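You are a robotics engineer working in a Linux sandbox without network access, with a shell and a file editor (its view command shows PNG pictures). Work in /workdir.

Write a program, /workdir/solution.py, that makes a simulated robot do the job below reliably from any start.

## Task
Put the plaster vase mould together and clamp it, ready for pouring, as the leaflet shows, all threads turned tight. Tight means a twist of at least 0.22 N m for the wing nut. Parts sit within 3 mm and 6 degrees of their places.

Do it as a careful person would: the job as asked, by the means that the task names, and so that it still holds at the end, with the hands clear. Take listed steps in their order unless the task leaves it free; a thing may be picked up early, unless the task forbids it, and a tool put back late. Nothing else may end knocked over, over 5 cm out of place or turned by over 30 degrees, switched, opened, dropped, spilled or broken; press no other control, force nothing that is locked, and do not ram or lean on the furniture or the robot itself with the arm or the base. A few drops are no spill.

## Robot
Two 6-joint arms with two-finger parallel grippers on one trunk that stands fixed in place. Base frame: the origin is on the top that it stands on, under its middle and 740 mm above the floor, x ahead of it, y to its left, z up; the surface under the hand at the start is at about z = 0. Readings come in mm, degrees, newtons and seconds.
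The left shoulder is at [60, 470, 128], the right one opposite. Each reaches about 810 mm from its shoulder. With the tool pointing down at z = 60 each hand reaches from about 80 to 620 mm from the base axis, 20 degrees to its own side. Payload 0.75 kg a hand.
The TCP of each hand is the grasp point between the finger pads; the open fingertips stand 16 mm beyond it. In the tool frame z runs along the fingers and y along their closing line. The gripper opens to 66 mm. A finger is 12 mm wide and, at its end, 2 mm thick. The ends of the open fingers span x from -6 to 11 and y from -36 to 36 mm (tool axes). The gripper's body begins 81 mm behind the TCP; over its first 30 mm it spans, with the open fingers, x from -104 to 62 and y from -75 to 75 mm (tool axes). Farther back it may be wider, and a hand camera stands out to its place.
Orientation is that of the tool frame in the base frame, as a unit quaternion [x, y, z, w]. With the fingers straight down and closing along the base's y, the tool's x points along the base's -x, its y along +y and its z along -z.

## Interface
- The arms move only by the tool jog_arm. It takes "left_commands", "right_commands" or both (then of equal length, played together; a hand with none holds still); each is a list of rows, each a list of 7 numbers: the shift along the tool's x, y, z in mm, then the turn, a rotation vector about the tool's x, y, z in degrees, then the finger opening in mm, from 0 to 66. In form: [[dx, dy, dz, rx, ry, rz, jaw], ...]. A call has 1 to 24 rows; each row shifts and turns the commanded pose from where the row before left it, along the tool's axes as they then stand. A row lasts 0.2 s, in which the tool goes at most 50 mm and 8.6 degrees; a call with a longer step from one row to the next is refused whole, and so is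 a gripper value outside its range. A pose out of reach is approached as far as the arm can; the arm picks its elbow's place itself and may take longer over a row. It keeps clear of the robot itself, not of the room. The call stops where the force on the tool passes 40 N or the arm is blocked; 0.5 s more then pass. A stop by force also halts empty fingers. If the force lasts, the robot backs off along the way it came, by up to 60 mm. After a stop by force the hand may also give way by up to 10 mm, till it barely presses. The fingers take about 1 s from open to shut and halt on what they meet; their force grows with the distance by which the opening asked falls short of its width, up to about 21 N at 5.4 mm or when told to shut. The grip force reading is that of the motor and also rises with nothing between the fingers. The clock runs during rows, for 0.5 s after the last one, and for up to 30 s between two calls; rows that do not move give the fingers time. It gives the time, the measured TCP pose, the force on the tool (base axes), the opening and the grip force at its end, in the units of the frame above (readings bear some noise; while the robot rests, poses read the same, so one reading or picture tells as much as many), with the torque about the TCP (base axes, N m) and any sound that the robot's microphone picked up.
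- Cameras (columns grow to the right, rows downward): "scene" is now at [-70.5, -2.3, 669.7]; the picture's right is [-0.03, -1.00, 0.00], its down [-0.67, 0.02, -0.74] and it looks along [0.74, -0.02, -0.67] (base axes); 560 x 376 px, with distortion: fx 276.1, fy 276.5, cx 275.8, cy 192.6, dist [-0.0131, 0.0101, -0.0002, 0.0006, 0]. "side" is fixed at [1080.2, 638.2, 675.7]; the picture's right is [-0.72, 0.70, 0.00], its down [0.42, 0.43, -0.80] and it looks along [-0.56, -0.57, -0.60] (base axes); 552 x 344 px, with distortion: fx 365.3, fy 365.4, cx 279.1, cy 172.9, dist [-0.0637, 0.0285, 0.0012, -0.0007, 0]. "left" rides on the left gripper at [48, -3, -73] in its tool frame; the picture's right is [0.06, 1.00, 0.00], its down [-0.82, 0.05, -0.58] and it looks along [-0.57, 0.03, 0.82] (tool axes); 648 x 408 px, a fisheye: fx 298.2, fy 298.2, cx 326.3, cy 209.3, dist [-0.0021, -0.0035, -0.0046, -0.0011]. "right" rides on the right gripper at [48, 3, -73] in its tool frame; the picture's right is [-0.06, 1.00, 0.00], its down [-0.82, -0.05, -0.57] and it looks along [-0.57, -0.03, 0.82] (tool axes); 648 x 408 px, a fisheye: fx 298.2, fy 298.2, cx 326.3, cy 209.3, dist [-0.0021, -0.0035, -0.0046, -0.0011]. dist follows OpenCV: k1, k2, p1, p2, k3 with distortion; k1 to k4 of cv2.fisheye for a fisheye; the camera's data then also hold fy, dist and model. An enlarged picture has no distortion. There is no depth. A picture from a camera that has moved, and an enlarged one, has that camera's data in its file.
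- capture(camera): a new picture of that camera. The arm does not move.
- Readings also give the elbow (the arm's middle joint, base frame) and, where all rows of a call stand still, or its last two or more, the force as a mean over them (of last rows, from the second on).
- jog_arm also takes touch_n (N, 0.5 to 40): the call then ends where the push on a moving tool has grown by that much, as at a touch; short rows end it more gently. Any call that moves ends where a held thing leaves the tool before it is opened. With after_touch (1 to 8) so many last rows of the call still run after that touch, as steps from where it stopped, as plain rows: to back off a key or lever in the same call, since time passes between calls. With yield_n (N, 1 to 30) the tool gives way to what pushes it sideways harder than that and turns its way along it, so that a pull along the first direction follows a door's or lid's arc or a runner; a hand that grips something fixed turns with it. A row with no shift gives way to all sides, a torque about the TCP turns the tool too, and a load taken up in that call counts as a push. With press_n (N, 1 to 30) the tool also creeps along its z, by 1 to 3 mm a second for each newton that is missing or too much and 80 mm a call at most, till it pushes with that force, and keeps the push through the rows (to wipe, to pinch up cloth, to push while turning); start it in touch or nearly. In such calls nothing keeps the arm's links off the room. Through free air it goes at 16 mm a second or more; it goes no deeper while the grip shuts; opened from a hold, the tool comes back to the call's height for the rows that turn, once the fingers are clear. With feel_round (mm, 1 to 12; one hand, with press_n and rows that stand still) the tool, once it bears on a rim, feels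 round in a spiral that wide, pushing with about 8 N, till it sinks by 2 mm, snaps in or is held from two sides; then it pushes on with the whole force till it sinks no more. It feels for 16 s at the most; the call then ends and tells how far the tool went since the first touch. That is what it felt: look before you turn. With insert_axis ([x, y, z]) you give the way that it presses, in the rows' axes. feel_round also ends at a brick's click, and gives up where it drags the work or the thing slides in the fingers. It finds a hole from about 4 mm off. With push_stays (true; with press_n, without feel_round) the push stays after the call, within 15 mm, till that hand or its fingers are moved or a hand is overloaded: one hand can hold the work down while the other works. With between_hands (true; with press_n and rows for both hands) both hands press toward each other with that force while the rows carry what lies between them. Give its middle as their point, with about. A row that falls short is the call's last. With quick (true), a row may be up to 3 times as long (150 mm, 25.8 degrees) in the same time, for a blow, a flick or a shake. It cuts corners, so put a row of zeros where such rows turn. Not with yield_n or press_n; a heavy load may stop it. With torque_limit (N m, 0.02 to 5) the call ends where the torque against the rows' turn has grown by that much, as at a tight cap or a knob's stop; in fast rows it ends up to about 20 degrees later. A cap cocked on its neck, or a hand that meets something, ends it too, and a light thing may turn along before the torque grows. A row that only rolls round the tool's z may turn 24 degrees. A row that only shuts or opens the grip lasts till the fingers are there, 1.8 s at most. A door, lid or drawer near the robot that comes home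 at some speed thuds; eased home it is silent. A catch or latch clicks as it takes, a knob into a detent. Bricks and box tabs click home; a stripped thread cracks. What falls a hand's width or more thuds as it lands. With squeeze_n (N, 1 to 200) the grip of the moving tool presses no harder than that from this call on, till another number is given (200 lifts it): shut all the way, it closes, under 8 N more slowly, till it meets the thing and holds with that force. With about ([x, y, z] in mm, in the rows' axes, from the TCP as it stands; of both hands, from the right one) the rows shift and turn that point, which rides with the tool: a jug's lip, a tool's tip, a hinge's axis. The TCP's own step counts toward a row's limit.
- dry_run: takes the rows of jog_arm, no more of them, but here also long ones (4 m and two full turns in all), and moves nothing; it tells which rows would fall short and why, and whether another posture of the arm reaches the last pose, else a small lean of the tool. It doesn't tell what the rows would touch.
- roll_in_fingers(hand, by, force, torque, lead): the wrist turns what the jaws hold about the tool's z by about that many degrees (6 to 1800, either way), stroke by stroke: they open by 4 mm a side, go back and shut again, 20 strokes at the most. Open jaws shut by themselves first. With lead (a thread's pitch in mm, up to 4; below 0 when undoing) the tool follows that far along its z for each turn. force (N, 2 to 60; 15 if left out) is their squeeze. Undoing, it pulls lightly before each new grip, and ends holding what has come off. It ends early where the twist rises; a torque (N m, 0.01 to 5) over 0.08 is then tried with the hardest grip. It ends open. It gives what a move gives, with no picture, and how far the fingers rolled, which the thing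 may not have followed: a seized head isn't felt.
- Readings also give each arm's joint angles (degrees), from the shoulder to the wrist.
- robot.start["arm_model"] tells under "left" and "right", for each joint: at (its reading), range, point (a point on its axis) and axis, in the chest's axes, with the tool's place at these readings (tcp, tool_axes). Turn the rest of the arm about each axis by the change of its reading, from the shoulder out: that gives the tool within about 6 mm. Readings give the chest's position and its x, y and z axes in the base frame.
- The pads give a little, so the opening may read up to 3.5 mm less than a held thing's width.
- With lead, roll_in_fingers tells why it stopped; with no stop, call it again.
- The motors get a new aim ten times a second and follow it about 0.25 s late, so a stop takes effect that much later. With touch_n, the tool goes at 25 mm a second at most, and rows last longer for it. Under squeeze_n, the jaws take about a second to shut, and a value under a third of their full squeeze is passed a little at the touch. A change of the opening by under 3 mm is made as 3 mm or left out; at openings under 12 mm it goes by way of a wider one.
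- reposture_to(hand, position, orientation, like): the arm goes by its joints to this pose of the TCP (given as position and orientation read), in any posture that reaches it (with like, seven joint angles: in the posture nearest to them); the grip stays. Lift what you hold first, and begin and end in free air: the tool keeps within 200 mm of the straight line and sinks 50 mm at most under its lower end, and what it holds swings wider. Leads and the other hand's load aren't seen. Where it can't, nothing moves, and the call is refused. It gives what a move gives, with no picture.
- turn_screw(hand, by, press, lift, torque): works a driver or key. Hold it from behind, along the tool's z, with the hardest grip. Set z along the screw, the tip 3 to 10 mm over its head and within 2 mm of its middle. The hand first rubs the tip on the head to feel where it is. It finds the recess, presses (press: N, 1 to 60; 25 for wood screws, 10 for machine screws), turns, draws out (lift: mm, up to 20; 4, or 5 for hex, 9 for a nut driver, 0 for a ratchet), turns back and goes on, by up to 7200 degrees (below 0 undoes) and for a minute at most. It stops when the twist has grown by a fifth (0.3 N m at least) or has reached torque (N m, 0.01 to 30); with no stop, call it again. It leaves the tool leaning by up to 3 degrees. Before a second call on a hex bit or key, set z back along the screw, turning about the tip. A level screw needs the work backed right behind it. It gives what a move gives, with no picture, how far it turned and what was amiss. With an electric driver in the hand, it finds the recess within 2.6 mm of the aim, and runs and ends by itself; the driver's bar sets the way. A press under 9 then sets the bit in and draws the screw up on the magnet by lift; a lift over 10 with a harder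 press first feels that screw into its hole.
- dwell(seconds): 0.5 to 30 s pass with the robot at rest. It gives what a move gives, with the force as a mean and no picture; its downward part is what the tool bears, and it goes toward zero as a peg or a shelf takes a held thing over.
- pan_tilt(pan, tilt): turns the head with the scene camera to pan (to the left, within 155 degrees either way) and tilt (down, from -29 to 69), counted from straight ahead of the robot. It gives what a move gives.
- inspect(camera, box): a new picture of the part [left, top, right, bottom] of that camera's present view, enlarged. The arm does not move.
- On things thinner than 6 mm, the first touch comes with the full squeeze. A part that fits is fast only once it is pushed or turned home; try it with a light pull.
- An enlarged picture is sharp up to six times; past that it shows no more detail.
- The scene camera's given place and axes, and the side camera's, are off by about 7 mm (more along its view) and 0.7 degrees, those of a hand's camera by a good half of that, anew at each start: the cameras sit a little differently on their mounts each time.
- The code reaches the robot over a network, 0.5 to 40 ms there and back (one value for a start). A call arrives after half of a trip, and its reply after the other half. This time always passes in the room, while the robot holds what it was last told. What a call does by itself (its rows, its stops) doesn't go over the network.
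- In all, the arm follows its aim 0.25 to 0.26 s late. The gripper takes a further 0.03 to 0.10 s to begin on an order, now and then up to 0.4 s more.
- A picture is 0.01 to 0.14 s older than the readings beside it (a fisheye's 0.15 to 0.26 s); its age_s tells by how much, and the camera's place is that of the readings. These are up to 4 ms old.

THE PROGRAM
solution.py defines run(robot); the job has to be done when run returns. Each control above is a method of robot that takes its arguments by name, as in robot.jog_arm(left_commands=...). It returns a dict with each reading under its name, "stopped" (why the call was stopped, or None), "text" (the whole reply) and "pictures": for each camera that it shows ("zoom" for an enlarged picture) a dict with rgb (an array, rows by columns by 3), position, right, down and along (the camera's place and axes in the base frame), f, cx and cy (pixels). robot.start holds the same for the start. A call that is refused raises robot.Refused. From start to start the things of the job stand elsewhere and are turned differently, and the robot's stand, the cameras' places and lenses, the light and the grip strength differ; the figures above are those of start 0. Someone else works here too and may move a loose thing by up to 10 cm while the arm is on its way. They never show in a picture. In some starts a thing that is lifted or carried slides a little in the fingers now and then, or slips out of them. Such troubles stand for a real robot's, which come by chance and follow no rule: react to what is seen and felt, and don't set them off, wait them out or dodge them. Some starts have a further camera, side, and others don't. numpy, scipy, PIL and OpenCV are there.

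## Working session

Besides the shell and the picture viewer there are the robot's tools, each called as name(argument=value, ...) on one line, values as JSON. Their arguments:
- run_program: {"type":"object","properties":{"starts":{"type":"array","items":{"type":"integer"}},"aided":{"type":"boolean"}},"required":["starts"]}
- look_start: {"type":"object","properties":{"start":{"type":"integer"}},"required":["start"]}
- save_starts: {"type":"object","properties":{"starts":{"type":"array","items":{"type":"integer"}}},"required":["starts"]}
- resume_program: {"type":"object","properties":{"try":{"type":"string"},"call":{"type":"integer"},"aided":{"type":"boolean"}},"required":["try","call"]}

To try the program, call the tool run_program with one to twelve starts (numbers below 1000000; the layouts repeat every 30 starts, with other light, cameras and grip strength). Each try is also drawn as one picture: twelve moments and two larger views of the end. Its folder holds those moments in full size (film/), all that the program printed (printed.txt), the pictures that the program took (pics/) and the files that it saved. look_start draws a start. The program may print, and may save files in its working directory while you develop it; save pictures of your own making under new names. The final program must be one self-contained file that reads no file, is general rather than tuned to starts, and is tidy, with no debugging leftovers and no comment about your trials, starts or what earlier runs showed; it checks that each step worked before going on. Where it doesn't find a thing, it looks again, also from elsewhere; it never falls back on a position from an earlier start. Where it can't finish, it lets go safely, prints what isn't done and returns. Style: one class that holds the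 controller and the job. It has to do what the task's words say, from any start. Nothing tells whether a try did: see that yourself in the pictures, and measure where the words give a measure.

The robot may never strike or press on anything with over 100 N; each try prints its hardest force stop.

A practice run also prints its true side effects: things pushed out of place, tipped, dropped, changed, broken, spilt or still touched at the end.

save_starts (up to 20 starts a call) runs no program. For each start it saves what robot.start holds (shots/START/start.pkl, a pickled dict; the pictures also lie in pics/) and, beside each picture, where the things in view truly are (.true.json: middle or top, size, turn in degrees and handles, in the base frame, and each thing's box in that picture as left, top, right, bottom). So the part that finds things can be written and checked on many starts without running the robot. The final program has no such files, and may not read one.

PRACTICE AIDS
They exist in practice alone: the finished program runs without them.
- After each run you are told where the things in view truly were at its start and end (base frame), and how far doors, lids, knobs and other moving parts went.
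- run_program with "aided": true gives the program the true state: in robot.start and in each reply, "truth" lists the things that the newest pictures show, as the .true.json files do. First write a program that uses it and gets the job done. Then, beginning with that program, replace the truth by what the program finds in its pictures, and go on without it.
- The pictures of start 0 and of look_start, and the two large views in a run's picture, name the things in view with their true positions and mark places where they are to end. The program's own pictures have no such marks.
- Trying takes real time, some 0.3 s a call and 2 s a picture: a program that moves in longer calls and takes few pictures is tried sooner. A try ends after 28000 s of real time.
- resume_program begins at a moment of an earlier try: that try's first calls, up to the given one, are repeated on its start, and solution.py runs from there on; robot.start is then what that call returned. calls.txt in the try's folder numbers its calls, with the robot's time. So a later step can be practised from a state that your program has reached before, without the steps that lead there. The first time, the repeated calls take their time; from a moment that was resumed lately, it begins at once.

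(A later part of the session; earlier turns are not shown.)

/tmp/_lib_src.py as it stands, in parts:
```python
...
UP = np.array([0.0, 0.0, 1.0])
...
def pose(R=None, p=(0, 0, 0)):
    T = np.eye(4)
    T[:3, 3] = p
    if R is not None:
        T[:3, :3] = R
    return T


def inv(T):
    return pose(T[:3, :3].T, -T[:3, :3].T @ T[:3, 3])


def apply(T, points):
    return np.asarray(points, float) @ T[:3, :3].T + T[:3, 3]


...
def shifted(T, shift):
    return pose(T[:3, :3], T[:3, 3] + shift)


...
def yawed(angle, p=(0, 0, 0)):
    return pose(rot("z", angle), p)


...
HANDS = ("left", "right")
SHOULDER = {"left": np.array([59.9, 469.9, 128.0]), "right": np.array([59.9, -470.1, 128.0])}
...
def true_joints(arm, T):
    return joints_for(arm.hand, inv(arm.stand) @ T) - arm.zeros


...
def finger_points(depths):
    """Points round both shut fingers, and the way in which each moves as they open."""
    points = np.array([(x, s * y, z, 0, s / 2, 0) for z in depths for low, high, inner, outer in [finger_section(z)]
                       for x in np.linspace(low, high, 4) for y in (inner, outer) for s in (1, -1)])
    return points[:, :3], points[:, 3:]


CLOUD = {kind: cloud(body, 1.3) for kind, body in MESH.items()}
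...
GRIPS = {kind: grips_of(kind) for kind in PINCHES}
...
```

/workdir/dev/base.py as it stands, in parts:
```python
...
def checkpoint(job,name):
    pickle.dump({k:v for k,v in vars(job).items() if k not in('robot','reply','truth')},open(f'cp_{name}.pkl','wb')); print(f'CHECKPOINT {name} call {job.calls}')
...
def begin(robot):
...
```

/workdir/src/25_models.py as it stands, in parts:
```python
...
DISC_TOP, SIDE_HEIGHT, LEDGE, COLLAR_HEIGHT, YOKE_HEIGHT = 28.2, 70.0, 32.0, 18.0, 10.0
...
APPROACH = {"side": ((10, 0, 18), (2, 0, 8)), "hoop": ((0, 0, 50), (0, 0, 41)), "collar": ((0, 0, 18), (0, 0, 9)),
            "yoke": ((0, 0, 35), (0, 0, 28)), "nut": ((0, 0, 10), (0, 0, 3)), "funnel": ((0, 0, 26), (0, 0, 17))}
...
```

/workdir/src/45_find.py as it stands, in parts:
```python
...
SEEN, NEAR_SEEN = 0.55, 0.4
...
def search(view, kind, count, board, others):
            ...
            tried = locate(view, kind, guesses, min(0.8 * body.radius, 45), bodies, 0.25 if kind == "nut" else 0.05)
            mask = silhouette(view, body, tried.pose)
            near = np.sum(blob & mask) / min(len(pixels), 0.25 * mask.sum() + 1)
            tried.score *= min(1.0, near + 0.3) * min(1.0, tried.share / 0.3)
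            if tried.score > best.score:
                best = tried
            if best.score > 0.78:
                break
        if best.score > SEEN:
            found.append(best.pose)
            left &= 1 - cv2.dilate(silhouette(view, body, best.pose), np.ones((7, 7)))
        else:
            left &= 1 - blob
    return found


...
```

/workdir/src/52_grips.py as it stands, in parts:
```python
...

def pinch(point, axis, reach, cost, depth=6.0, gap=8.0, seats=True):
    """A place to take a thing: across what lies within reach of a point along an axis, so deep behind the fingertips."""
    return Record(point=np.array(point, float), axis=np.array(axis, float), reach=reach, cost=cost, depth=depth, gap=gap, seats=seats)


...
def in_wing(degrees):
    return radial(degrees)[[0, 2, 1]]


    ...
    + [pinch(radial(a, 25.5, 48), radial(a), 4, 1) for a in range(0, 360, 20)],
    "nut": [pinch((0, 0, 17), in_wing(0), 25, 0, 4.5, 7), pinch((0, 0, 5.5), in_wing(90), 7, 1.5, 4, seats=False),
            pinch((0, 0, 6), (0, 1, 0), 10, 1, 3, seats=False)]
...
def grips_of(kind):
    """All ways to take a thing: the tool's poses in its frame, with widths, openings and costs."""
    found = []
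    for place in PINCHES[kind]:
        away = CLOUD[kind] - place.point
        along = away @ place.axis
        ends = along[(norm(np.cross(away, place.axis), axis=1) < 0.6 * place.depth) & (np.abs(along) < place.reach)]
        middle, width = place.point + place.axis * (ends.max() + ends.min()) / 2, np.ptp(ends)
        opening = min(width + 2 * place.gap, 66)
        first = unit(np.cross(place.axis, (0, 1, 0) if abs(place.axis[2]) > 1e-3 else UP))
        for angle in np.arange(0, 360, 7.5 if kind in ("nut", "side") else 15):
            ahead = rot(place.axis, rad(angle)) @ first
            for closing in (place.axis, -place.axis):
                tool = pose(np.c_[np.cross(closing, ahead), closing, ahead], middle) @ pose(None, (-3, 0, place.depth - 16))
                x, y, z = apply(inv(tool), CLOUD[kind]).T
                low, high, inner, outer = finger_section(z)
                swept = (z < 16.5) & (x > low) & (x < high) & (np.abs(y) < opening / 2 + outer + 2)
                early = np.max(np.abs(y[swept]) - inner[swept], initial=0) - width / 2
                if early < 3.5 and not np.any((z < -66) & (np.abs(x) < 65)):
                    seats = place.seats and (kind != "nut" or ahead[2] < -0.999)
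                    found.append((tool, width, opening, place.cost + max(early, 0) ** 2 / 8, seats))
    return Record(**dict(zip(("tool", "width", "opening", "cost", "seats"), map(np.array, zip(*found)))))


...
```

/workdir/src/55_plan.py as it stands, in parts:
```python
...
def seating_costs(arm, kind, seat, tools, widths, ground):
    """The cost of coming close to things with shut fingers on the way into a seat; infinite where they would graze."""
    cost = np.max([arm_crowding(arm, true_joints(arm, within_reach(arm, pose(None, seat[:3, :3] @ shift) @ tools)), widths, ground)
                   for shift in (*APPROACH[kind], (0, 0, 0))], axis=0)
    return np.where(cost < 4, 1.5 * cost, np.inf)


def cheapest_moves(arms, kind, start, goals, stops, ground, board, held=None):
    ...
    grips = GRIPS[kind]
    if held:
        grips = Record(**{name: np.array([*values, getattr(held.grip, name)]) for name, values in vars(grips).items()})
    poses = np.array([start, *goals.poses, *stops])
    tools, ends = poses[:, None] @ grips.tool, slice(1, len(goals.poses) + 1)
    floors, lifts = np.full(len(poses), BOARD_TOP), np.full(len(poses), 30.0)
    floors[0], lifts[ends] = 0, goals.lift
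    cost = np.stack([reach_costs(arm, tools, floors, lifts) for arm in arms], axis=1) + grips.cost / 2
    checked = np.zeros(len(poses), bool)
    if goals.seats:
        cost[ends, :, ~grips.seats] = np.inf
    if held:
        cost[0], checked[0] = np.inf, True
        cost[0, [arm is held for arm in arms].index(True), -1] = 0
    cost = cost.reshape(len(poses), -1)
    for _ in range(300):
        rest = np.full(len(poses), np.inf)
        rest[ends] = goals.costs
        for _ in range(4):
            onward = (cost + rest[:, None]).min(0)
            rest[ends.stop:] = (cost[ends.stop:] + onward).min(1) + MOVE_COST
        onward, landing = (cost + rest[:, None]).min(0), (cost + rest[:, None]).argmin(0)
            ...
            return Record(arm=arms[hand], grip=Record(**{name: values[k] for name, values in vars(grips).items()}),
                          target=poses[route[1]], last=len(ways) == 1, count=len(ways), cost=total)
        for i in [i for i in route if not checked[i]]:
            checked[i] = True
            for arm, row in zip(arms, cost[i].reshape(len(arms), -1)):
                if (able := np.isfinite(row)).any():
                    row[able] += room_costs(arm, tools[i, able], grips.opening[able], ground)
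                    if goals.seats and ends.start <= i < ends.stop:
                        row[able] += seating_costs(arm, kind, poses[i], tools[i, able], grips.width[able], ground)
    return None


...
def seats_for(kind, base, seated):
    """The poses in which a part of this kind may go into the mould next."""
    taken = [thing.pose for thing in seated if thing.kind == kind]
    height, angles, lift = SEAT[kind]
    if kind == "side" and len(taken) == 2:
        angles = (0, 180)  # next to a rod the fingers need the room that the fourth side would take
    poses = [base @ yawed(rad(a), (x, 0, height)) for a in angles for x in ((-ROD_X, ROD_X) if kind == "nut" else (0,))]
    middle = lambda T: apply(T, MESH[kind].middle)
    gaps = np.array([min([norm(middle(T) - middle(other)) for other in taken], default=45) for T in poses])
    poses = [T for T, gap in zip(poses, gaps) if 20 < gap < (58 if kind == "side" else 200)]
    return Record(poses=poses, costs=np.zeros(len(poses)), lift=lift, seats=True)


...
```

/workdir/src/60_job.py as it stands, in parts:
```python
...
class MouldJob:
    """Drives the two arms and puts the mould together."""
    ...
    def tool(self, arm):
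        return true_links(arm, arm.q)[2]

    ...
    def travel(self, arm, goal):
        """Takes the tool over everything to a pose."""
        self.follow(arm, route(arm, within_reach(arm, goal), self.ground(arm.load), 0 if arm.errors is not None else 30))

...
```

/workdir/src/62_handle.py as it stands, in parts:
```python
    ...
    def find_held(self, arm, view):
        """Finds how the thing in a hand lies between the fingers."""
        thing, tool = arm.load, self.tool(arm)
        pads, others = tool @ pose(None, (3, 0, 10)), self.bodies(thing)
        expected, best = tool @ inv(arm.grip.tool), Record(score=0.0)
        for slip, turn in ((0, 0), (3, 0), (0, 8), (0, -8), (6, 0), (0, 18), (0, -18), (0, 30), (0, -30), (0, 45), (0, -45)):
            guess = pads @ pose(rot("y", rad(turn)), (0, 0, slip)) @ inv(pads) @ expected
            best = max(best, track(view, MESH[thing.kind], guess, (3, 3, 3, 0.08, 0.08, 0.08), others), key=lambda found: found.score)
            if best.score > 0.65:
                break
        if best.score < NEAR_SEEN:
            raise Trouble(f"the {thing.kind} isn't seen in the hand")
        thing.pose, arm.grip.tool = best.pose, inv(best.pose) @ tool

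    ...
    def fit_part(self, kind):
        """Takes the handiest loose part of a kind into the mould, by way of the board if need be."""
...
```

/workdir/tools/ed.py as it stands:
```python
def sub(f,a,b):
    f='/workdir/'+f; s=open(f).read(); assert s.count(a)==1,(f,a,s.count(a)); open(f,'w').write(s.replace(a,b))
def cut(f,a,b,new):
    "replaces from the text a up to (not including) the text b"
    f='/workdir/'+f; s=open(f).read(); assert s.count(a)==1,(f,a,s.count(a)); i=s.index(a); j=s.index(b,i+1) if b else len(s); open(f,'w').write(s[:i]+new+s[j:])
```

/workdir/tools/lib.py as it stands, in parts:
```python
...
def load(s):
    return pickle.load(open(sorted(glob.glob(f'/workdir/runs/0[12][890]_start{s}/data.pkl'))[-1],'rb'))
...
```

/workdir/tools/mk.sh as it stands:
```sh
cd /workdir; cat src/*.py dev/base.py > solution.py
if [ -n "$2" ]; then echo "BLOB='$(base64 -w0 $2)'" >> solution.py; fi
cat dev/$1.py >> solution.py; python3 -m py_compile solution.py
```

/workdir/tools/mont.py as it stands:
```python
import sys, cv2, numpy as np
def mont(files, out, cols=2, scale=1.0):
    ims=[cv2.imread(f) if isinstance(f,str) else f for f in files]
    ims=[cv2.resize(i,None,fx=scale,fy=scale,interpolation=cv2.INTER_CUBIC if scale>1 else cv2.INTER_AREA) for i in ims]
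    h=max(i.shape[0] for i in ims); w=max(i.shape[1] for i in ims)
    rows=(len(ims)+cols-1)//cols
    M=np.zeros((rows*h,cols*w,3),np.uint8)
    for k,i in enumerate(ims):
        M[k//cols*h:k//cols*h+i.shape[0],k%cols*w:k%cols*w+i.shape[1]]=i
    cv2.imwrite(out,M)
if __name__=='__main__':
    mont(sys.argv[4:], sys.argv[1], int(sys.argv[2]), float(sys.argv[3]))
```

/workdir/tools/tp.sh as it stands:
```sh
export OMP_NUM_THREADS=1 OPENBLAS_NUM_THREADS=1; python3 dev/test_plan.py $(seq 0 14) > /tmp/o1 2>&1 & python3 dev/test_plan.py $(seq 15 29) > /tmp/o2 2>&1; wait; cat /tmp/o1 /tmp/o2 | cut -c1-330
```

```bash
cd /workdir && grep -n "plan\|closed\|CHECK" runs/031_start7/printed.txt | cut -c1-140; cat > /tmp/a.py <<'E'
import sys; sys.path.insert(0,'/workdir/tools')
from lib import *
from scipy.spatial import cKDTree
G=GRIPS['side']; base=np.eye(4)
seat=yawed(0,(0,0,DISC_TOP))
rods=cKDTree(CLOUD['base']); nb=[cKDTree(apply(yawed(a,(0,0,DISC_TOP)),CLOUD['side'])) for a in (np.pi/2,-np.pi/2)]
P=np.vstack([finger_points(np.arange(16,-79,-2))[0]]); W=finger_points(np.arange(16,-79,-2))[1]
P2=np.vstack([P,(P[:-4]+P[4:])/2]); W2=np.vstack([W,W[:-4]])
for k in np.flatnonzero(G.seats):
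    T=G.tool[k]; 
    if T[0,1]<0 or T[2,2]>-0.7: continue
    phi=np.degrees(np.arctan2(T[1,1],T[0,1])); lean=np.degrees(np.arcsin(-T[:3,2]@np.cross(UP,T[:3,1])))
    if phi<-1: continue
    out=[]
    for o,sh in ((G.width[k],(0,0,0)),(G.width[k],(2,0,8)),(G.width[k],(10,0,18)),(G.opening[k],(0,0,0))):
        pts=apply(shifted(seat@T,sh),P2+o*W2); out.append(rods.query(pts)[0].min())
    pts=apply(seat@T,P2+G.width[k]*W2)
    print(f'phi {phi:.0f} lean {lean:.0f} cost {G.cost[k]:.1f} rod',np.round(out,1),'nb',np.round([n.query(pts)[0].min() for n in nb],1))
E
python3 /tmp/a.py
```

```text
2:   closed 25.7 31.4
4:   plan side right cost 12.7 n2 lean 30/30 w26 at [ 32.4 -11.6  70.3] to [300.6 145.4  12. ] 0.2s
7:   closed 26.4 31.9
10:   plan side left cost 11.8 n2 lean 15/15 w26 at [31.5 14.6 68.9] to [300.6 145.4  12. ] 0.2s
13:   closed 26.4 32.2
15:   plan side left cost 11.8 n2 lean 15/15 w26 at [31.5 14.5 69.5] to [300.6 145.4  12. ] 0.2s
18:   closed 26.0 32.8
30:   plan side left cost 11.8 n2 lean 15/15 w26 at [31.8 13.  69.7] to [300.6 145.4  12. ] 0.2s
43:   closed 26.0 31.7
45:   plan side left cost 11.8 n2 lean 15/15 w26 at [31.5 14.3 69.3] to [300.6 145.4  12. ] 0.2s
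48:   closed 26.0 32.1
50:   plan side left cost 11.8 n2 lean 14/14 w26 at [31.6 14.2 68.5] to [300.6 145.4  12. ] 0.2s
phi 0 lean 23 cost 1.2 rod [3.8 2.8 0.8 0.6] nb [4.3 9.3]
phi 0 lean 15 cost 0.5 rod [4.  2.3 0.5 0.7] nb [5.3 8.6]
phi 0 lean 8 cost 0.2 rod [4.  2.2 0.5 0.3] nb [6.2 7.6]
phi 0 lean 0 cost 0.2 rod [4.3 2.4 0.5 0.2] nb [7.3 6.4]
phi 0 lean -8 cost 0.5 rod [4.1 2.2 1.2 0.7] nb [8.1 5.3]
phi 0 lean -15 cost 1.3 rod [3.9 2.3 0.7 0.6] nb [8.7 4.2]
phi 15 lean 45 cost 0.6 rod [19.5 17.8 10.8 15.2] nb [ 0.5 14.8]
phi 15 lean 38 cost 0.6 rod [18.  16.4 10.1 14.4] nb [ 0.2 14.9]
phi 15 lean 30 cost 0.7 rod [15.4 14.5  9.2 12.5] nb [ 0.4 14.5]
phi 15 lean 23 cost 0.7 rod [12.3 11.9  8.3  9.3] nb [ 0.6 13.8]
phi 15 lean 15 cost 0.7 rod [6.5 6.9 4.8 5.2] nb [ 0.7 12.5]
phi 15 lean 8 cost 0.5 rod [1.9 2.1 0.9 0.5] nb [ 1.9 11. ]
phi 15 lean 0 cost 0.4 rod [1.3 0.4 0.6 0.7] nb [3.  9.2]
phi 15 lean -7 cost 0.6 rod [1.2 0.6 0.5 0.1] nb [4.1 7.1]
phi 15 lean -15 cost 1.1 rod [1.4 0.5 0.3 0.4] nb [4.3 5. ]
phi 30 lean 45 cost 1.0 rod [28.3 26.6 20.3 25.9] nb [ 0.4 20. ]
phi 30 lean 38 cost 1.0 rod [28.6 26.9 20.6 26.1] nb [ 0.1 19.6]
phi 30 lean 30 cost 1.0 rod [28.8 27.2 21.  26.5] nb [ 0.1 19. ]
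phi 30 lean 23 cost 1.0 rod [27.1 26.  20.9 26.3] nb [ 0.3 17.9]
phi 30 lean 15 cost 1.0 rod [23.5 23.4 19.7 23.3] nb [ 0.2 16.4]
phi 30 lean 8 cost 1.1 rod [16.3 18.6 18.  17.9] nb [ 0.3 14.7]
phi 30 lean 0 cost 1.2 rod [ 8.9 12.3 14.  11.2] nb [ 0.3 12.7]
phi 30 lean -7 cost 1.4 rod [1.4 5.8 9.8 5.8] nb [ 0.2 10.4]
phi 30 lean -15 cost 2.2 rod [0.9 0.8 5.8 4.8] nb [0.4 8. ]
```

```bash
cd /workdir && PYTHONPATH=tools python3 - <<'E'
from ed import *
sub('src/55_plan.py','''    """The cost of coming close to things with shut fingers on the way into a seat; infinite where they would graze."""
    cost = np.max([arm''','''    """The cost of coming close to things with shut fingers on the way into a seat."""
    return np.max([arm''')
sub('src/55_plan.py','''                   for shift in (*APPROACH[kind], (0, 0, 0))], axis=0)
    return np.where(cost < 4, 1.5 * cost, np.inf)
''','''                   for shift in (*APPROACH[kind], (0, 0, 0))], axis=0)
''')
sub('src/55_plan.py','''                        row[able] += seating_costs(arm, kind, poses[i], tools[i, able], grips.width[able], ground)
''','''                        near = seating_costs(arm, kind, poses[i], tools[i, able], grips.width[able], ground)
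                        row[able] += np.where(near < bearable[able], near, np.inf)
''')
sub('src/55_plan.py','''    checked = np.zeros(len(poses), bool)
''','''    checked, bearable = np.zeros(len(poses), bool), np.full(len(grips.tool), 2.0)
''')
sub('src/55_plan.py','''        cost[0], checked[0] = np.inf, True
''','''        cost[0], checked[0], bearable[-1] = np.inf, True, 6
''')
sub('src/55_plan.py','''    if kind == "side" and len(taken) == 2:
        angles = (0, 180)  # next to a rod the fingers need the room that the fourth side would take
''','''    if kind == "side" and len(taken) < 3:  # the slot towards the robot stays open, as the fingers need its room beside the rods
        towards = (0, 200 * np.sign(base[1, 3]), 0) - base[:3, 3]
        angles = (0, 180, 270 if towards @ base[:3, 1] > 0 else 90)
''')
sub('src/62_handle.py','best.score > 0.65','best.score > SEEN')
E
time sh tools/tp.sh
```

```text
0 40s DRAG [(-1, 255, 20), (1, 105, 120)]->(396,42,52) m11 [] 1s si13:R30/30R22/22 nu18:L29/30L45/45L0/0 nu26:R53/52R45/45R0/0
1 36s DRAG [(1, 255, 80)]->(403,-135,355) m8 [] 1s nu14:L1/0R45/45R0/0 nu20:L16/8R45/45R0/0
2 30s DRAG [(1, 135, 60)]->(394,-31,102) m5 [] 1s nu18:R15/15R45/45R0/0
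3 38s DRAG [(1, 180, 60)]->(400,-19,110) m5 [] 1s ho12:L30/30R30/30 nu37:L34/60L30/60R38/38R0/0
4 55s DRAG [(-1, 270, 80), (1, 120, 100)]->(392,-7,75) m9 [] 1s FAIL side nu18:L38/55L0/0 nu31:L31/7R30/30R45/45R0/0
5 24s DRAG [(1, 270, 140)]->(443,-113,315) m8 [] 1s si15:L60/60R8/8 nu16:L1/0R45/45R0/0 nu23:L12/7R45/45R0/0
6 36s DRAG [(1, 165, 160)]->(452,-125,128) m8 [] 0s nu16:L27/60R0/0 nu23:L35/8R45/45R0/0
7 6s nu13:L31/60L0/0 FAIL nut
8 31s DRAG [(-1, 255, 100)]->(417,-96,128) m7 [] 1s FAIL collar nu15:L8/8R45/45R0/0 nu20:L16/8R45/45R0/0
9 34s DRAG [(1, 120, 40), (-1, 180, 20)]->(412,-8,89) m8 [] 1s FAIL side nu20:L11/7L45/45L0/0 FAIL nut
10 22s DRAG [(-1, 240, 120), (1, 75, 60)]->(391,-12,113) m15 ['side'] 1s clear side 0.2 si10:L38/38L15/15 si11:R45/45R0/0 nu20:L29/30R52/38R0/0
11 50s DRAG [(1, 180, 160), (-1, 210, 160)]->(417,-2,87) m12 [] 1s nu19:L13/0L45/45L0/0 nu29:L21/0R22/22R45/45R0/0
12 40s DRAG [(1, 120, 140)]->(394,40,67) m12 ['nut'] 1s clear nut 0.0 si12:R22/22L38/38 si12:R30/30R22/22 nu15:L15/15L45/45L0/0 nu32:L14/7L38/52R29/29R0/0
13 30s DRAG [(1, 165, 60)]->(405,-13,107) m5 [] 1s ho12:L30/30R30/30 nu17:L32/41L0/0 nu33:L30/0L30/30R52/38R0/0
14 12s DRAG [(1, 120, 40), (-1, 165, 20)]->(406,-12,90) m8 [] 1s nu19:L16/15L45/45L0/0
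15 39s DRAG [(-1, 195, 60)]->(390,6,73) m4 [] 1s nu16:L1/0L45/45L0/0 nu22:L38/38R38/52R0/0
16 19s DRAG [(-1, 255, 160)]->(414,-123,113) m8 [] 0s nu21:R38/38R45/45R0/0
17 43s DRAG [(1, 225, 40)]->(392,-119,105) m7 [] 1s ho10:L30/30R30/30 FAIL collar nu17:L14/15R45/45R0/0 nu19:L22/22R45/45R0/0
18 25s DRAG [(1, 180, 60)]->(383,-46,108) m5 [] 1s nu18:L17/38R52/38R0/0 nu19:L2/15L45/45L0/0
19 50s DRAG [(-1, 285, 100), (1, 105, 140)]->(410,11,75) m10 [] 1s nu17:L15/15L45/45L0/0 nu29:L3/22L38/38R52/38R0/0
20 26s DRAG [(1, 135, 40)]->(389,-19,96) m4 [] 1s FAIL side nu20:L31/30R45/45R0/0
21 19s DRAG [(1, 240, 20)]->(377,-115,92) m6 [] 0s FAIL side FAIL collar nu16:L36/52R22/22R0/0 nu19:L22/22R52/38R0/0
22 28s DRAG [(1, 210, 20), (-1, 255, 20)]->(420,-5,94) m8 [] 1s nu11:L44/45L0/0 nu30:L1/15R22/22R45/45R0/0
23 10s DRAG [(1, 120, 100)]->(406,98,57) m7 [] 1s FAIL side nu19:L17/8L45/45L0/0
24 24s si15:R60/60R0/0 nu10:L39/52R0/0 nu14:L0/0R45/45R0/0
25 37s DRAG [(-1, 240, 80)]->(399,-151,79) m7 [] 0s yo10:L45/45 nu15:R8/8R45/45R0/0 nu18:L8/8R38/52R0/0
26 60s FAIL collar yo11:L15/15R30/30 nu21:L45/30R45/45R0/0 nu27:L30/8L38/52R22/22R0/0
27 27s FAIL hoop nu14:L38/52L0/0 nu22:R39/38R45/45R0/0
28 29s DRAG [(1, 180, 60)]->(401,-15,109) m5 [] 1s si11:R30/30L15/15 si13:L53/53L15/15 ho12:L30/30R30/30 nu15:L52/41L0/0 nu20:R22/22R45/45R0/0
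29 18s FAIL side FAIL side FAIL side FAIL hoop FAIL collar FAIL nut FAIL nut
real	8m9.061s
user	14m25.599s
sys	0m24.559s
```

```bash
cd /workdir && sh tools/mk.sh t6 runs/028_start7/cp_cal.pkl
```

```text
(no output)
```

resume_program(try="028_start7", call=63, aided=true)

```text
start 7: the program ran to its end; ended at 514 s after 256 calls; force stops 0; side effects: none; picture: runs/032_start7/film.png
truly, at the start (base frame, mm): mould base middle [401.0, 14.0, 81.0], turned -105.0 degrees; plaster mould side middle [359.0, -247.0, 50.0], turned -55.0 degrees; plaster mould side middle [479.0, -173.0, 50.0], turned -109.0 degrees; plaster mould side middle [389.0, -329.0, 50.0], turned -71.0 degrees; plaster mould side middle [479.0, -323.0, 50.0], turned -36.0 degrees; mould hoop middle [555.0, 256.0, 20.0], turned -93.0 degrees; plaster mould collar middle [596.0, 449.0, 21.0], turned -44.0 degrees; wooden yoke middle [327.0, 328.0, 29.0], turned 91.0 degrees; slip funnel middle [410.0, 404.0, 41.0], turned 91.0 degrees; wing nut middle [637.0, 42.0, 8.0], turned 132.0 degrees; wing nut middle [399.0, 182.0, 21.0], turned -173.0 degrees; vase mould leaflet middle [161.0, 85.0, 133.0], turned 92.0 degrees; mould ware board middle [458.0, 60.0, 16.0], turned 91.0 degrees
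truly, at the end (base frame, mm): mould base middle [401.0, 14.0, 81.0], turned -105.0 degrees; plaster mould side middle [369.0, 22.0, 78.0], turned 166.0 degrees; plaster mould side middle [393.0, -18.0, 78.0], turned -104.0 degrees; plaster mould side middle [409.0, 46.0, 78.0], turned 75.0 degrees; plaster mould side middle [433.0, 6.0, 78.0], turned -14.0 degrees; mould hoop middle [402.0, 14.0, 80.0], turned -104.0 degrees; plaster mould collar middle [401.0, 14.0, 119.0], turned -14.0 degrees; wooden yoke middle [402.0, 14.0, 133.0], turned -105.0 degrees; slip funnel middle [410.0, 404.0, 41.0], turned 91.0 degrees; wing nut middle [638.0, 42.0, 8.0], turned 131.0 degrees; wing nut middle [396.0, 182.0, 20.0], turned -173.0 degrees; mould ware board middle [458.0, 60.0, 16.0], turned 91.0 degrees; vase mould leaflet middle [161.0, 85.0, 133.0], turned 92.0 degrees
4 -0.3]
   v27 base score 0.49 share 0.51 moved [-0.1 -0.1 -0.3  0.2 -0.1  0.1]
   misfit 1.25 [-1.4 -2.8 -0.6 -1.1  0.2 -0.5]
   v28 hoop score 0.76 share 0.30 moved [-0.   0.5 -0.4  0.1  0.3  0.4]
   v28 base score 0.67 share 0.42 moved [ 0.2 -0.1 -0.7  0.2 -0.1 -0. ]
   settle 3 calls, left [ 0.6 -0.2 -0.5]
   v29 hoop score 0.78 share 0.16 moved [ 0.7 -0.3 -0.2  0.  -0.4 -0.1]
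   v29 base score 0.47 share 0.51 moved [ 0.1 -0.  -0.2  0.1 -0.1  0.1]
   misfit 0.89 [ 0.6 -2.2 -0.8 -1.4  0.3 -0.1]
   v30 base score 0.71 share 0.39 moved [ 0.2  0.1 -0.6  0.2 -0.1  0.1]
   v30 hoop score 0.83 share 0.29 moved [ 0.1  0.3  0.6  0.1 -0.7 -0.2]
   misfit 0.32 [ 0.2  0.   0.6 -0.6 -0.3 -0.2]
CHECKPOINT 4 call 252
   v31 collar score 0.71 share 0.82 moved [ -2.6   0.8  -1.1   0.4  -0.3 -45.8]
   v32 collar score 0.76 share 0.80 moved [ 0.8 -0.5 -1.  -0.1 -0.2 -1.4]
   closed 27.0 32.3
   v33 collar score 0.56 share 0.62 moved [ 0.4 -0.2  0.6 -0.1 -0.3 -0. ]
   plan collar left cost 0.3 n1 lean 15/15 w27 at [-8.5 32.4 19.9] to [412.6  11.3 110.2] 0.0s
   v34 collar score 0.58 share 0.62 moved [-0.2  0.1  0.2 -0.2  0.1  0. ]
   v34 base score 0.74 share 0.34 moved [-0.5  0.3 -0.6  0.   0.2  0. ]
   settle 7 calls, left [ 1.9  1.4 -2.2]
   v35 collar score 0.62 share 0.61 moved [ 0.2 -0.2  0.  -0.2 -0.5 -0.1]
   v35 base score 0.80 share 0.28 moved [-0.3  0.3 -0.8  0.1  0.1  0.1]
   misfit 0.41 [ 0.9 -0.5 -0.4 -0.3 -1.1 -0.5]
   v36 base score 0.75 share 0.48 moved [-0.1  0.2 -0.6  0.2  0.1  0.1]
   v36 collar score 0.69 share 0.77 moved [ 0.8 -0.7 -1.1 -0.1 -0.2  0.6]
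   misfit 0.56 [ 0.9 -0.5 -1.1 -0.  -0.2  0.6]
CHECKPOINT 5 call 288
   v37 yoke score 0.91 share 0.72 moved [-1.3 -1.  -0.6  0.1  0.4 -0. ]
   closed 42.8 31.4
   v38 yoke score 0.92 share 0.70 moved [ 0.1  1.4 -1.8  0.3 -0.4  0.3]
   plan yoke left cost 1.0 n1 lean 15/15 w44 at [-7.3  0.  19.7] to [412.6  11.3 128.2] 0.0s
   v39 yoke score 0.87 share 0.72 moved [ 0.   0.2 -0.1  0.   0.2 -0. ]
   v39 base score 0.84 share 0.06 moved [ 0.5  0.1 -0.6  0.  -0.  -0.1]
   settle 3 calls, left [-0.3  0.4 -0.2]
   v40 yoke score 0.86 share 0.69 moved [-0.   0.1  0.1  0.8 -0.  -0. ]
   v40 base score 0.84 share 0.07 moved [ 0.3  0.3 -0.6  0.  -0.1 -0.1]
   misfit 0.27 [ 0.   0.2 -0.5  0.5  0.1  0. ]
   v41 base score 0.85 share 0.12 moved [ 0.   0.3 -0.6  0.1  0.  -0.2]
   v41 yoke score 0.77 share 0.69 moved [ 0.6  0.8 -0.5 -0.5  0.1 -0.3]
   misfit 0.41 [-1.   0.3 -0.5  0.1 -0.5 -0.3]
CHECKPOINT 6 call 319
```

```bash
cd /workdir && grep -v "^   v" runs/032_start7/printed.txt | cut -c1-140; python3 tools/mont.py view/a.png 4 0.55 runs/032_start7/v0{26,27,34,35,38,39,40,41}.jpg
```

```text
   closed 26.4 31.7
   plan side right cost 2.2 n1 lean 22/22 w26 at [34.3  0.1 70.6] to [412.6  11.3  40.2] 0.0s
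   settle 3 calls, left [ 0.2  0.2 -0.4]
   misfit 0.15 [ 0.3  0.2 -0.  -0.   0.3  0.1]
   misfit 0.22 [ 0.3 -0.5  0.1 -0.1 -0.1  0.8]
CHECKPOINT 0 call 91
   closed 25.1 31.9
   plan side right cost 1.4 n1 lean 30/31 w25 at [25.7 25.2 68.3] to [412.6  11.3  40.2] 0.0s
   settle 3 calls, left [ 0.1 -0.  -1.8]
   misfit 0.56 [ 1.2 -0.7  0.1 -0.2  0.3 -0.8]
   misfit 0.18 [ 0.   0.4 -0.1  0.2 -0.  -0.1]
CHECKPOINT 1 call 119
   closed 25.7 32.0
   plan side right cost 8.1 n2 lean 37/38 w26 at [ 32.3 -11.4  70.6] to [300.6 145.4  12. ] 0.2s
   closed 25.1 32.4
   plan side left cost 0.7 n1 lean 15/16 w25 at [ 29.7 -17.5  71.8] to [412.6  11.3  40.2] 0.0s
   settle 5 calls, left [ 0.5  0.6 -0.7]
   misfit 0.84 [ 1.5  1.5  0.6 -1.3  1.5  0.1]
   misfit 0.49 [-0.4  0.   1.   0.2 -0.3  1.3]
CHECKPOINT 2 call 178
   closed 26.7 32.2
   plan side right cost 2.4 n1 lean 15/14 w26 at [34.2  4.6 70.7] to [412.6  11.3  40.2] 0.0s
   settle 3 calls, left [-0.2 -0.2 -0.1]
   misfit 0.30 [ 0.7 -0.4  0.6 -0.7  0.6  0.4]
   misfit 0.44 [-0.2 -0.2 -0.9 -0.1 -0.5  0. ]
CHECKPOINT 3 call 208
   closed 13.0 31.4
   plan hoop left cost 1.3 n1 lean 15/15 w12 at [-0.6 61.9 19.9] to [412.6  11.3  72.2] 0.0s
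   settle 7 calls, left [ 1.  -0.7  2.5]
   misfit 1.25 [-1.4 -2.8 -0.6 -1.1  0.2 -0.5]
   settle 3 calls, left [ 0.6 -0.2 -0.5]
   misfit 0.89 [ 0.6 -2.2 -0.8 -1.4  0.3 -0.1]
   misfit 0.32 [ 0.2  0.   0.6 -0.6 -0.3 -0.2]
CHECKPOINT 4 call 252
   closed 27.0 32.3
   plan collar left cost 0.3 n1 lean 15/15 w27 at [-8.5 32.4 19.9] to [412.6  11.3 110.2] 0.0s
   settle 7 calls, left [ 1.9  1.4 -2.2]
   misfit 0.41 [ 0.9 -0.5 -0.4 -0.3 -1.1 -0.5]
   misfit 0.56 [ 0.9 -0.5 -1.1 -0.  -0.2  0.6]
CHECKPOINT 5 call 288
   closed 42.8 31.4
   plan yoke left cost 1.0 n1 lean 15/15 w44 at [-7.3  0.  19.7] to [412.6  11.3 128.2] 0.0s
   settle 3 calls, left [-0.3  0.4 -0.2]
   misfit 0.27 [ 0.   0.2 -0.5  0.5  0.1  0. ]
   misfit 0.41 [-1.   0.3 -0.5  0.1 -0.5 -0.3]
CHECKPOINT 6 call 319
```

View /workdir/view/a.png

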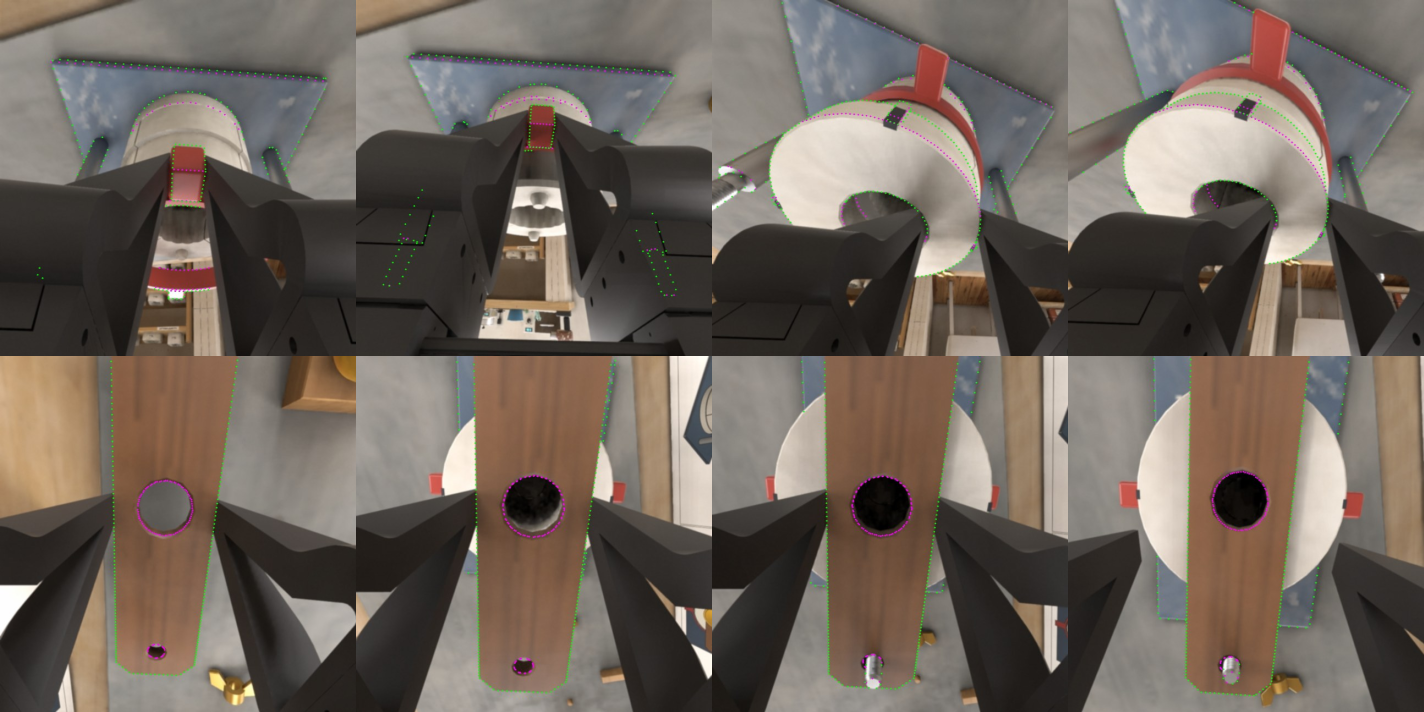

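```bash
cd /workdir && PYTHONPATH=tools python3 - <<'E'
from ed import *
sub('src/52_grips.py','''def pinch(point, axis, reach, cost, depth=6.0, gap=8.0, seats=True):
    """A place to take a thing: across what lies within reach of a point along an axis, so deep behind the fingertips."""
    return Record(point=np.array(point, float), axis=np.array(axis, float), reach=reach, cost=cost, depth=depth, gap=gap, seats=seats)''',
'''def pinch(point, axis, reach, cost, depth=6.0, gap=8.0, seats=True, x=3.0):
    """A place to take a thing: across what lies within reach of a point along an axis, so deep behind the fingertips.

    The fingers open by gap beside it; seats tells whether it may go into the mould so; x is its place across the pads.
    """
    return Record(point=np.array(point, float), axis=np.array(axis, float), reach=reach, cost=cost, depth=depth, gap=gap, seats=seats, x=x)''')
sub('src/52_grips.py','pose(None, (-3, 0, place.depth - 16))','pose(None, (-place.x, 0, place.depth - 16))')
sub('src/52_grips.py','''[pinch((0, 0, 17), in_wing(0), 25, 0, 4.5, 7), pinch(''','''[pinch((0, 0, 17), in_wing(0), 25, 0, 4.5, 7, seats=False), pinch((0, 0, 17), in_wing(0), 25, 0, 8, 7, x=0.3),
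            pinch(''')
E
cat > dev/t9.py <<'E'
def seat(self,arm,target):
    thing=arm.load
    if thing.kind!='nut': return _seat(self,arm,target)
    place=inv(self.base.pose)@target
    q=true_joints(arm,target@arm.grip.tool); place=place@yawed(q[5]+rad(150))
    hover, entry = (place @ pose(None, shift) for shift in APPROACH['nut'])
    self.travel(arm, self.base.pose @ hover @ arm.grip.tool)
    checkpoint(self,'hover'); print('q',np.degrees(arm.q),'grip',arm.grip.tool)
    raise SystemExit
_seat=MouldJob.seat; MouldJob.seat=seat
def run(robot):
    job=begin(robot); job.fit_part('nut')
E
sh tools/mk.sh t9 runs/032_start7/cp_6.pkl; tail -3 runs/032_start7/calls.txt
```

```text
317 512.5 s jog_arm
318 513.5 s dwell
319 513.5 s inspect
```

resume_program(try="032_start7", call=319, aided=true)

```text
start 7: the program crashed; ended at 565 s after 19 calls; force stops 0; side effects: mould nut is still touched; picture: runs/033_start7/film.png
truly, at the start (base frame, mm): mould base middle [401.0, 14.0, 81.0], turned -105.0 degrees; plaster mould side middle [359.0, -247.0, 50.0], turned -55.0 degrees; plaster mould side middle [479.0, -173.0, 50.0], turned -109.0 degrees; plaster mould side middle [389.0, -329.0, 50.0], turned -71.0 degrees; plaster mould side middle [479.0, -323.0, 50.0], turned -36.0 degrees; mould hoop middle [555.0, 256.0, 20.0], turned -93.0 degrees; plaster mould collar middle [596.0, 449.0, 21.0], turned -44.0 degrees; wooden yoke middle [327.0, 328.0, 29.0], turned 91.0 degrees; slip funnel middle [410.0, 404.0, 41.0], turned 91.0 degrees; wing nut middle [637.0, 42.0, 8.0], turned 132.0 degrees; wing nut middle [399.0, 182.0, 21.0], turned -173.0 degrees; vase mould leaflet middle [161.0, 85.0, 133.0], turned 92.0 degrees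; mould ware board middle [458.0, 60.0, 16.0], turned 91.0 degrees
truly, at the end (base frame, mm): mould base middle [401.0, 14.0, 81.0], turned -105.0 degrees; plaster mould side middle [369.0, 22.0, 78.0], turned 166.0 degrees; plaster mould side middle [393.0, -18.0, 78.0], turned -104.0 degrees; plaster mould side middle [409.0, 46.0, 78.0], turned 75.0 degrees; plaster mould side middle [433.0, 6.0, 78.0], turned -14.0 degrees; mould hoop middle [402.0, 14.0, 80.0], turned -104.0 degrees; plaster mould collar middle [401.0, 14.0, 119.0], turned -14.0 degrees; wooden yoke middle [402.0, 14.0, 133.0], turned -105.0 degrees; slip funnel middle [410.0, 404.0, 41.0], turned 91.0 degrees; wing nut middle [638.0, 42.0, 8.0], turned 131.0 degrees; wing nut middle [395.0, 187.0, 49.0], turned 160.0 degrees; mould ware board middle [458.0, 60.0, 16.0], turned 91.0 degrees; vase mould leaflet middle [161.0, 85.0, 133.0], turned 92.0 degrees
   plan nut None 0.9s
   v1 nut score 0.83 share 0.93 moved [ -3.3   0.2   0.2   1.7 -16.8  -0.3]
   plan nut left cost 18.4 n3 lean 13/7 w13 at [-17.7  11.5  16.2] to [511.6 338.2  20.5] 12.9s
   v2 nut score 0.85 share 0.88 moved [-0.1 -0.3 -0.8  0.8  5.5  0.8]
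   closed 10.8 32.0
   v3 nut score 0.25 share 0.84 moved [-1.5  1.7  1.4  0.9 -0.3 -1.7]
   v3 nut score 0.24 share 0.79 moved [-1.3  1.7  0.5  4.4  0.8 -0.6]
   v3 nut score 0.23 share 0.84 moved [0.1 1.7 1.9 0.8 1.6 1.1]
   v3 nut score 0.21 share 0.83 moved [0.  1.5 0.1 0.7 0.1 0.2]
   v3 nut score 0.23 share 0.83 moved [-1.4  2.   1.   2.7 -0.4 -2.9]
   v3 nut score 0.24 share 0.80 moved [ 0.2  1.7 -0.2  1.2 -1.7  1. ]
   v3 nut score 0.19 share 0.72 moved [ 1.6  0.1  0.3 -1.3 -0.8 -0.1]
   v3 nut score 0.22 share 0.80 moved [-0.7  0.6 -0.9  2.6 -0.9 -1.8]
   v3 nut score 0.23 share 0.81 moved [-0.2 -0.7 -0.5 -4.7 -2.5 -0.6]
   v3 nut score 0.20 share 0.80 moved [-0.8 -0.1  0.9 -1.4  0.1  3.1]
   v3 nut score 0.19 share 0.79 moved [-0.5 -0.7  0.2 -4.  -0.6  2. ]
Traceback (most recent call last):
  File "solution.py", line 1645, in run
    job=begin(robot); job.fit_part('nut')
                      ~~~~~~~~~~~~^^^^^^^
  File "solution.py", line 1542, in fit_part
    arm = self.pick(thing, goals)
  File "solution.py", line 1484, in pick
    self.find_held(arm, self.look(arm, self.held_points(arm)))
    ~~~~~~~~~~~~~~^^^^^^^^^^^^^^^^^^^^^^^^^^^^^^^^^^^^^^^^^^^^
  File "solution.py", line 1420, in find_held
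    raise Trouble(f"the {thing.kind} isn't seen in the hand")
<run_path>.Trouble: the nut isn't seen in the hand
```

```bash
cd /workdir && python3 tools/mont.py view/a.png 3 0.7 runs/033_start7/v00{1,2,3}.jpg; python3 - <<'E'
import pickle
for k in (1,2,3):
    d=pickle.load(open(f'runs/033_start7/v00{k}.pkl','rb')); print([t for t in d['truth'] if 'nut' in t['name']])
E
```

```text
[{'name': 'wing nut', 'centre': [638.0, 42.0, 8.0], 'size': [42.0, 17.0, 22.0], 'yaw': 131.0, 'tilt': 90, 'foot_top_z': [-6.0, 22.0]}, {'name': 'wing nut', 'centre': [396.0, 182.0, 20.0], 'size': [42.0, 17.0, 22.0], 'yaw': -173.0, 'tilt': 90, 'foot_top_z': [6.0, 34.0]}]
[{'name': 'wing nut', 'centre': [638.0, 42.0, 8.0], 'size': [42.0, 17.0, 22.0], 'yaw': 131.0, 'tilt': 90, 'foot_top_z': [-6.0, 22.0]}, {'name': 'wing nut', 'centre': [396.0, 182.0, 20.0], 'size': [42.0, 17.0, 22.0], 'yaw': -173.0, 'tilt': 90, 'foot_top_z': [6.0, 34.0]}]
[{'name': 'wing nut', 'centre': [638.0, 42.0, 8.0], 'size': [42.0, 17.0, 22.0], 'yaw': 131.0, 'tilt': 90, 'foot_top_z': [-6.0, 22.0]}, {'name': 'wing nut', 'centre': [395.0, 187.0, 49.0], 'size': [42.0, 17.0, 22.0], 'yaw': 160.0, 'tilt': 88, 'foot_top_z': [38.0, 61.0]}]
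```

View /workdir/view/a.png

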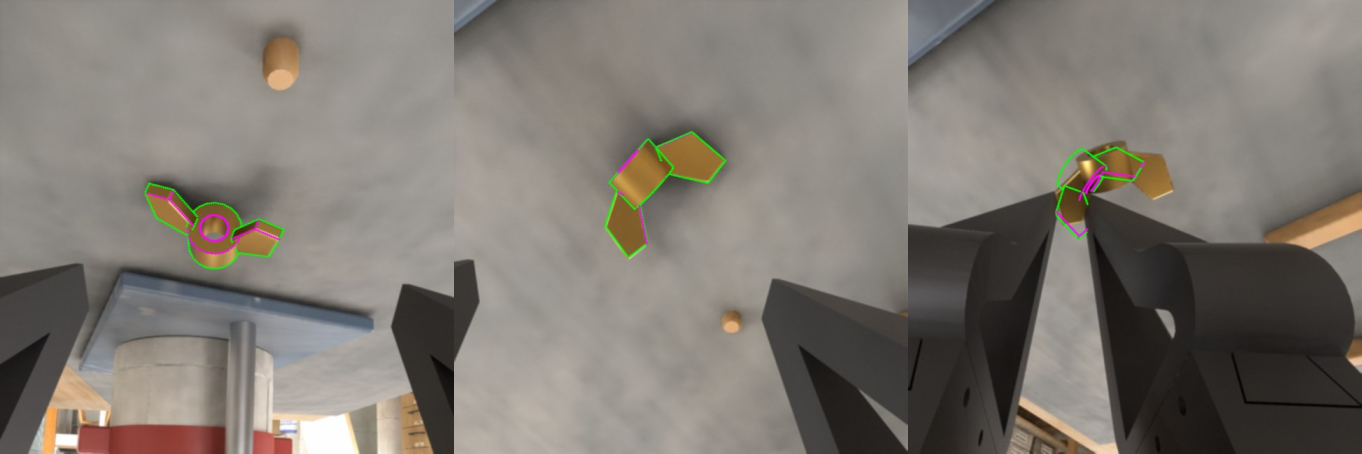

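```bash
cd /workdir && cat > /tmp/a.py <<'E'
import sys; sys.path.insert(0,'/workdir/tools')
from lib import *
for s in range(30):
    D=load(s); cam,board,th=pickle.load(open(f'found/found{s}.pkl','rb'))
    tr=D['truth'] if isinstance(D,dict) and 'truth' in D else None
    if s==0: print(D.keys() if isinstance(D,dict) else type(D))
    out=[]
    for t in tr:
        if 'nut' in t['name']:
            c=np.array(t['centre']); T=min([T for k,T in th if k=='nut'],key=lambda T:norm(T[:2,3]-c[:2]))
            out.append(f"{c.astype(int)} yaw{t['yaw']:.0f} tilt{t.get('tilt')} roll{np.degrees(np.arcsin(T[2,0])):.0f} d{min(norm(c[:2]-SHOULDER[h][:2]) for h in HANDS):.0f}")
    print(s,' | '.join(out))
E
python3 /tmp/a.py
```

```text
dict_keys(['whole', 'pics', 'truth', 'read', 'hands', 'start'])
0 [611   8  21] yaw-176 tilt90 roll-2 d719 | [473 158  21] yaw-59 tilt90 roll-1 d518
1 [311  52  21] yaw-150 tilt90 roll-1 d488 | [478 402   9] yaw-70 tilt83 roll22 d424
2 [405 100  23] yaw90 tilt0 roll-1 d506 | [300 -36  21] yaw20 tilt90 roll-0 d496
3 [627  26  10] yaw-65 tilt79 roll-23 d720 | [405 225  23] yaw90 tilt0 roll-1 d423
4 [600 114  21] yaw-86 tilt90 roll0 d647 | [269 365   7] yaw-73 tilt121 roll-7 d234
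5 [364 442  10] yaw32 tilt79 roll-17 d305 | [459 158  21] yaw1 tilt90 roll0 d507
6 [445 397  10] yaw-43 tilt77 roll24 d392 | [307  91  21] yaw-173 tilt90 roll-3 d452
7 [637  42   8] yaw132 tilt88 roll18 d718 | [399 182  21] yaw-173 tilt90 roll-1 d445
8 [611 319  21] yaw71 tilt90 roll1 d571 | [454 452   9] yaw73 tilt84 roll-22 d395
9 [614  48  21] yaw-50 tilt90 roll-2 d696 | [315  60  21] yaw-161 tilt90 roll-1 d483
10 [409 278  21] yaw-72 tilt90 roll2 d398 | [356 127  21] yaw134 tilt90 roll3 d453
11 [412 497   9] yaw-111 tilt87 roll20 d353 | [327 169  20] yaw165 tilt90 roll-13 d402
12 [408 101  21] yaw-81 tilt90 roll0 d507 | [436 415   9] yaw-10 tilt84 roll20 d380
13 [386 406   7] yaw-149 tilt121 roll1 d332 | [284 281  12] yaw87 tilt70 roll6 d293
14 [ 369 -211   21] yaw41 tilt90 roll-0 d403 | [319  54  21] yaw81 tilt90 roll1 d490
15 [341 428  21] yaw-93 tilt90 roll-1 d284 | [316  91  21] yaw-113 tilt90 roll1 d457
16 [405 150  23] yaw90 tilt0 roll0 d471 | [567  30  21] yaw127 tilt90 roll-1 d671
17 [475 132  21] yaw-1 tilt90 roll1 d535 | [386  38  21] yaw22 tilt90 roll0 d541
18 [416  97  20] yaw-96 tilt90 roll-17 d516 | [394 179  20] yaw-170 tilt90 roll-21 d443
19 [331  88  21] yaw54 tilt90 roll-0 d468 | [414 385  10] yaw-35 tilt80 roll23 d364
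20 [413 147  23] yaw91 tilt0 roll-1 d478 | [473 171  21] yaw0 tilt90 roll1 d510
21 [324  58  21] yaw150 tilt90 roll-1 d489 | [397 106  21] yaw-73 tilt90 roll3 d496
22 [429 172  21] yaw-161 tilt90 roll-1 d474 | [367 454   8] yaw-8 tilt90 roll-16 d308
23 [553 164  21] yaw175 tilt90 roll-0 d580 | [526 485  10] yaw-89 tilt86 roll24 d466
24 [420 217  21] yaw159 tilt90 roll0 d440 | [592  40  21] yaw-149 tilt90 roll-1 d684
25 [315 -29  21] yaw-8 tilt90 roll1 d510 | [469  96  21] yaw57 tilt90 roll0 d554
26 [422  51  20] yaw45 tilt90 roll17 d554 | [614 112  20] yaw163 tilt90 roll-22 d660
27 [603 -28  21] yaw-173 tilt90 roll-1 d700 | [604  30  21] yaw-154 tilt90 roll-1 d700
28 [608 -97  21] yaw-151 tilt90 roll-0 d663 | [599 109  21] yaw165 tilt90 roll1 d649
29 [397  79  21] yaw30 tilt90 roll0 d516 | [416 166  21] yaw-45 tilt90 roll-2 d468
```

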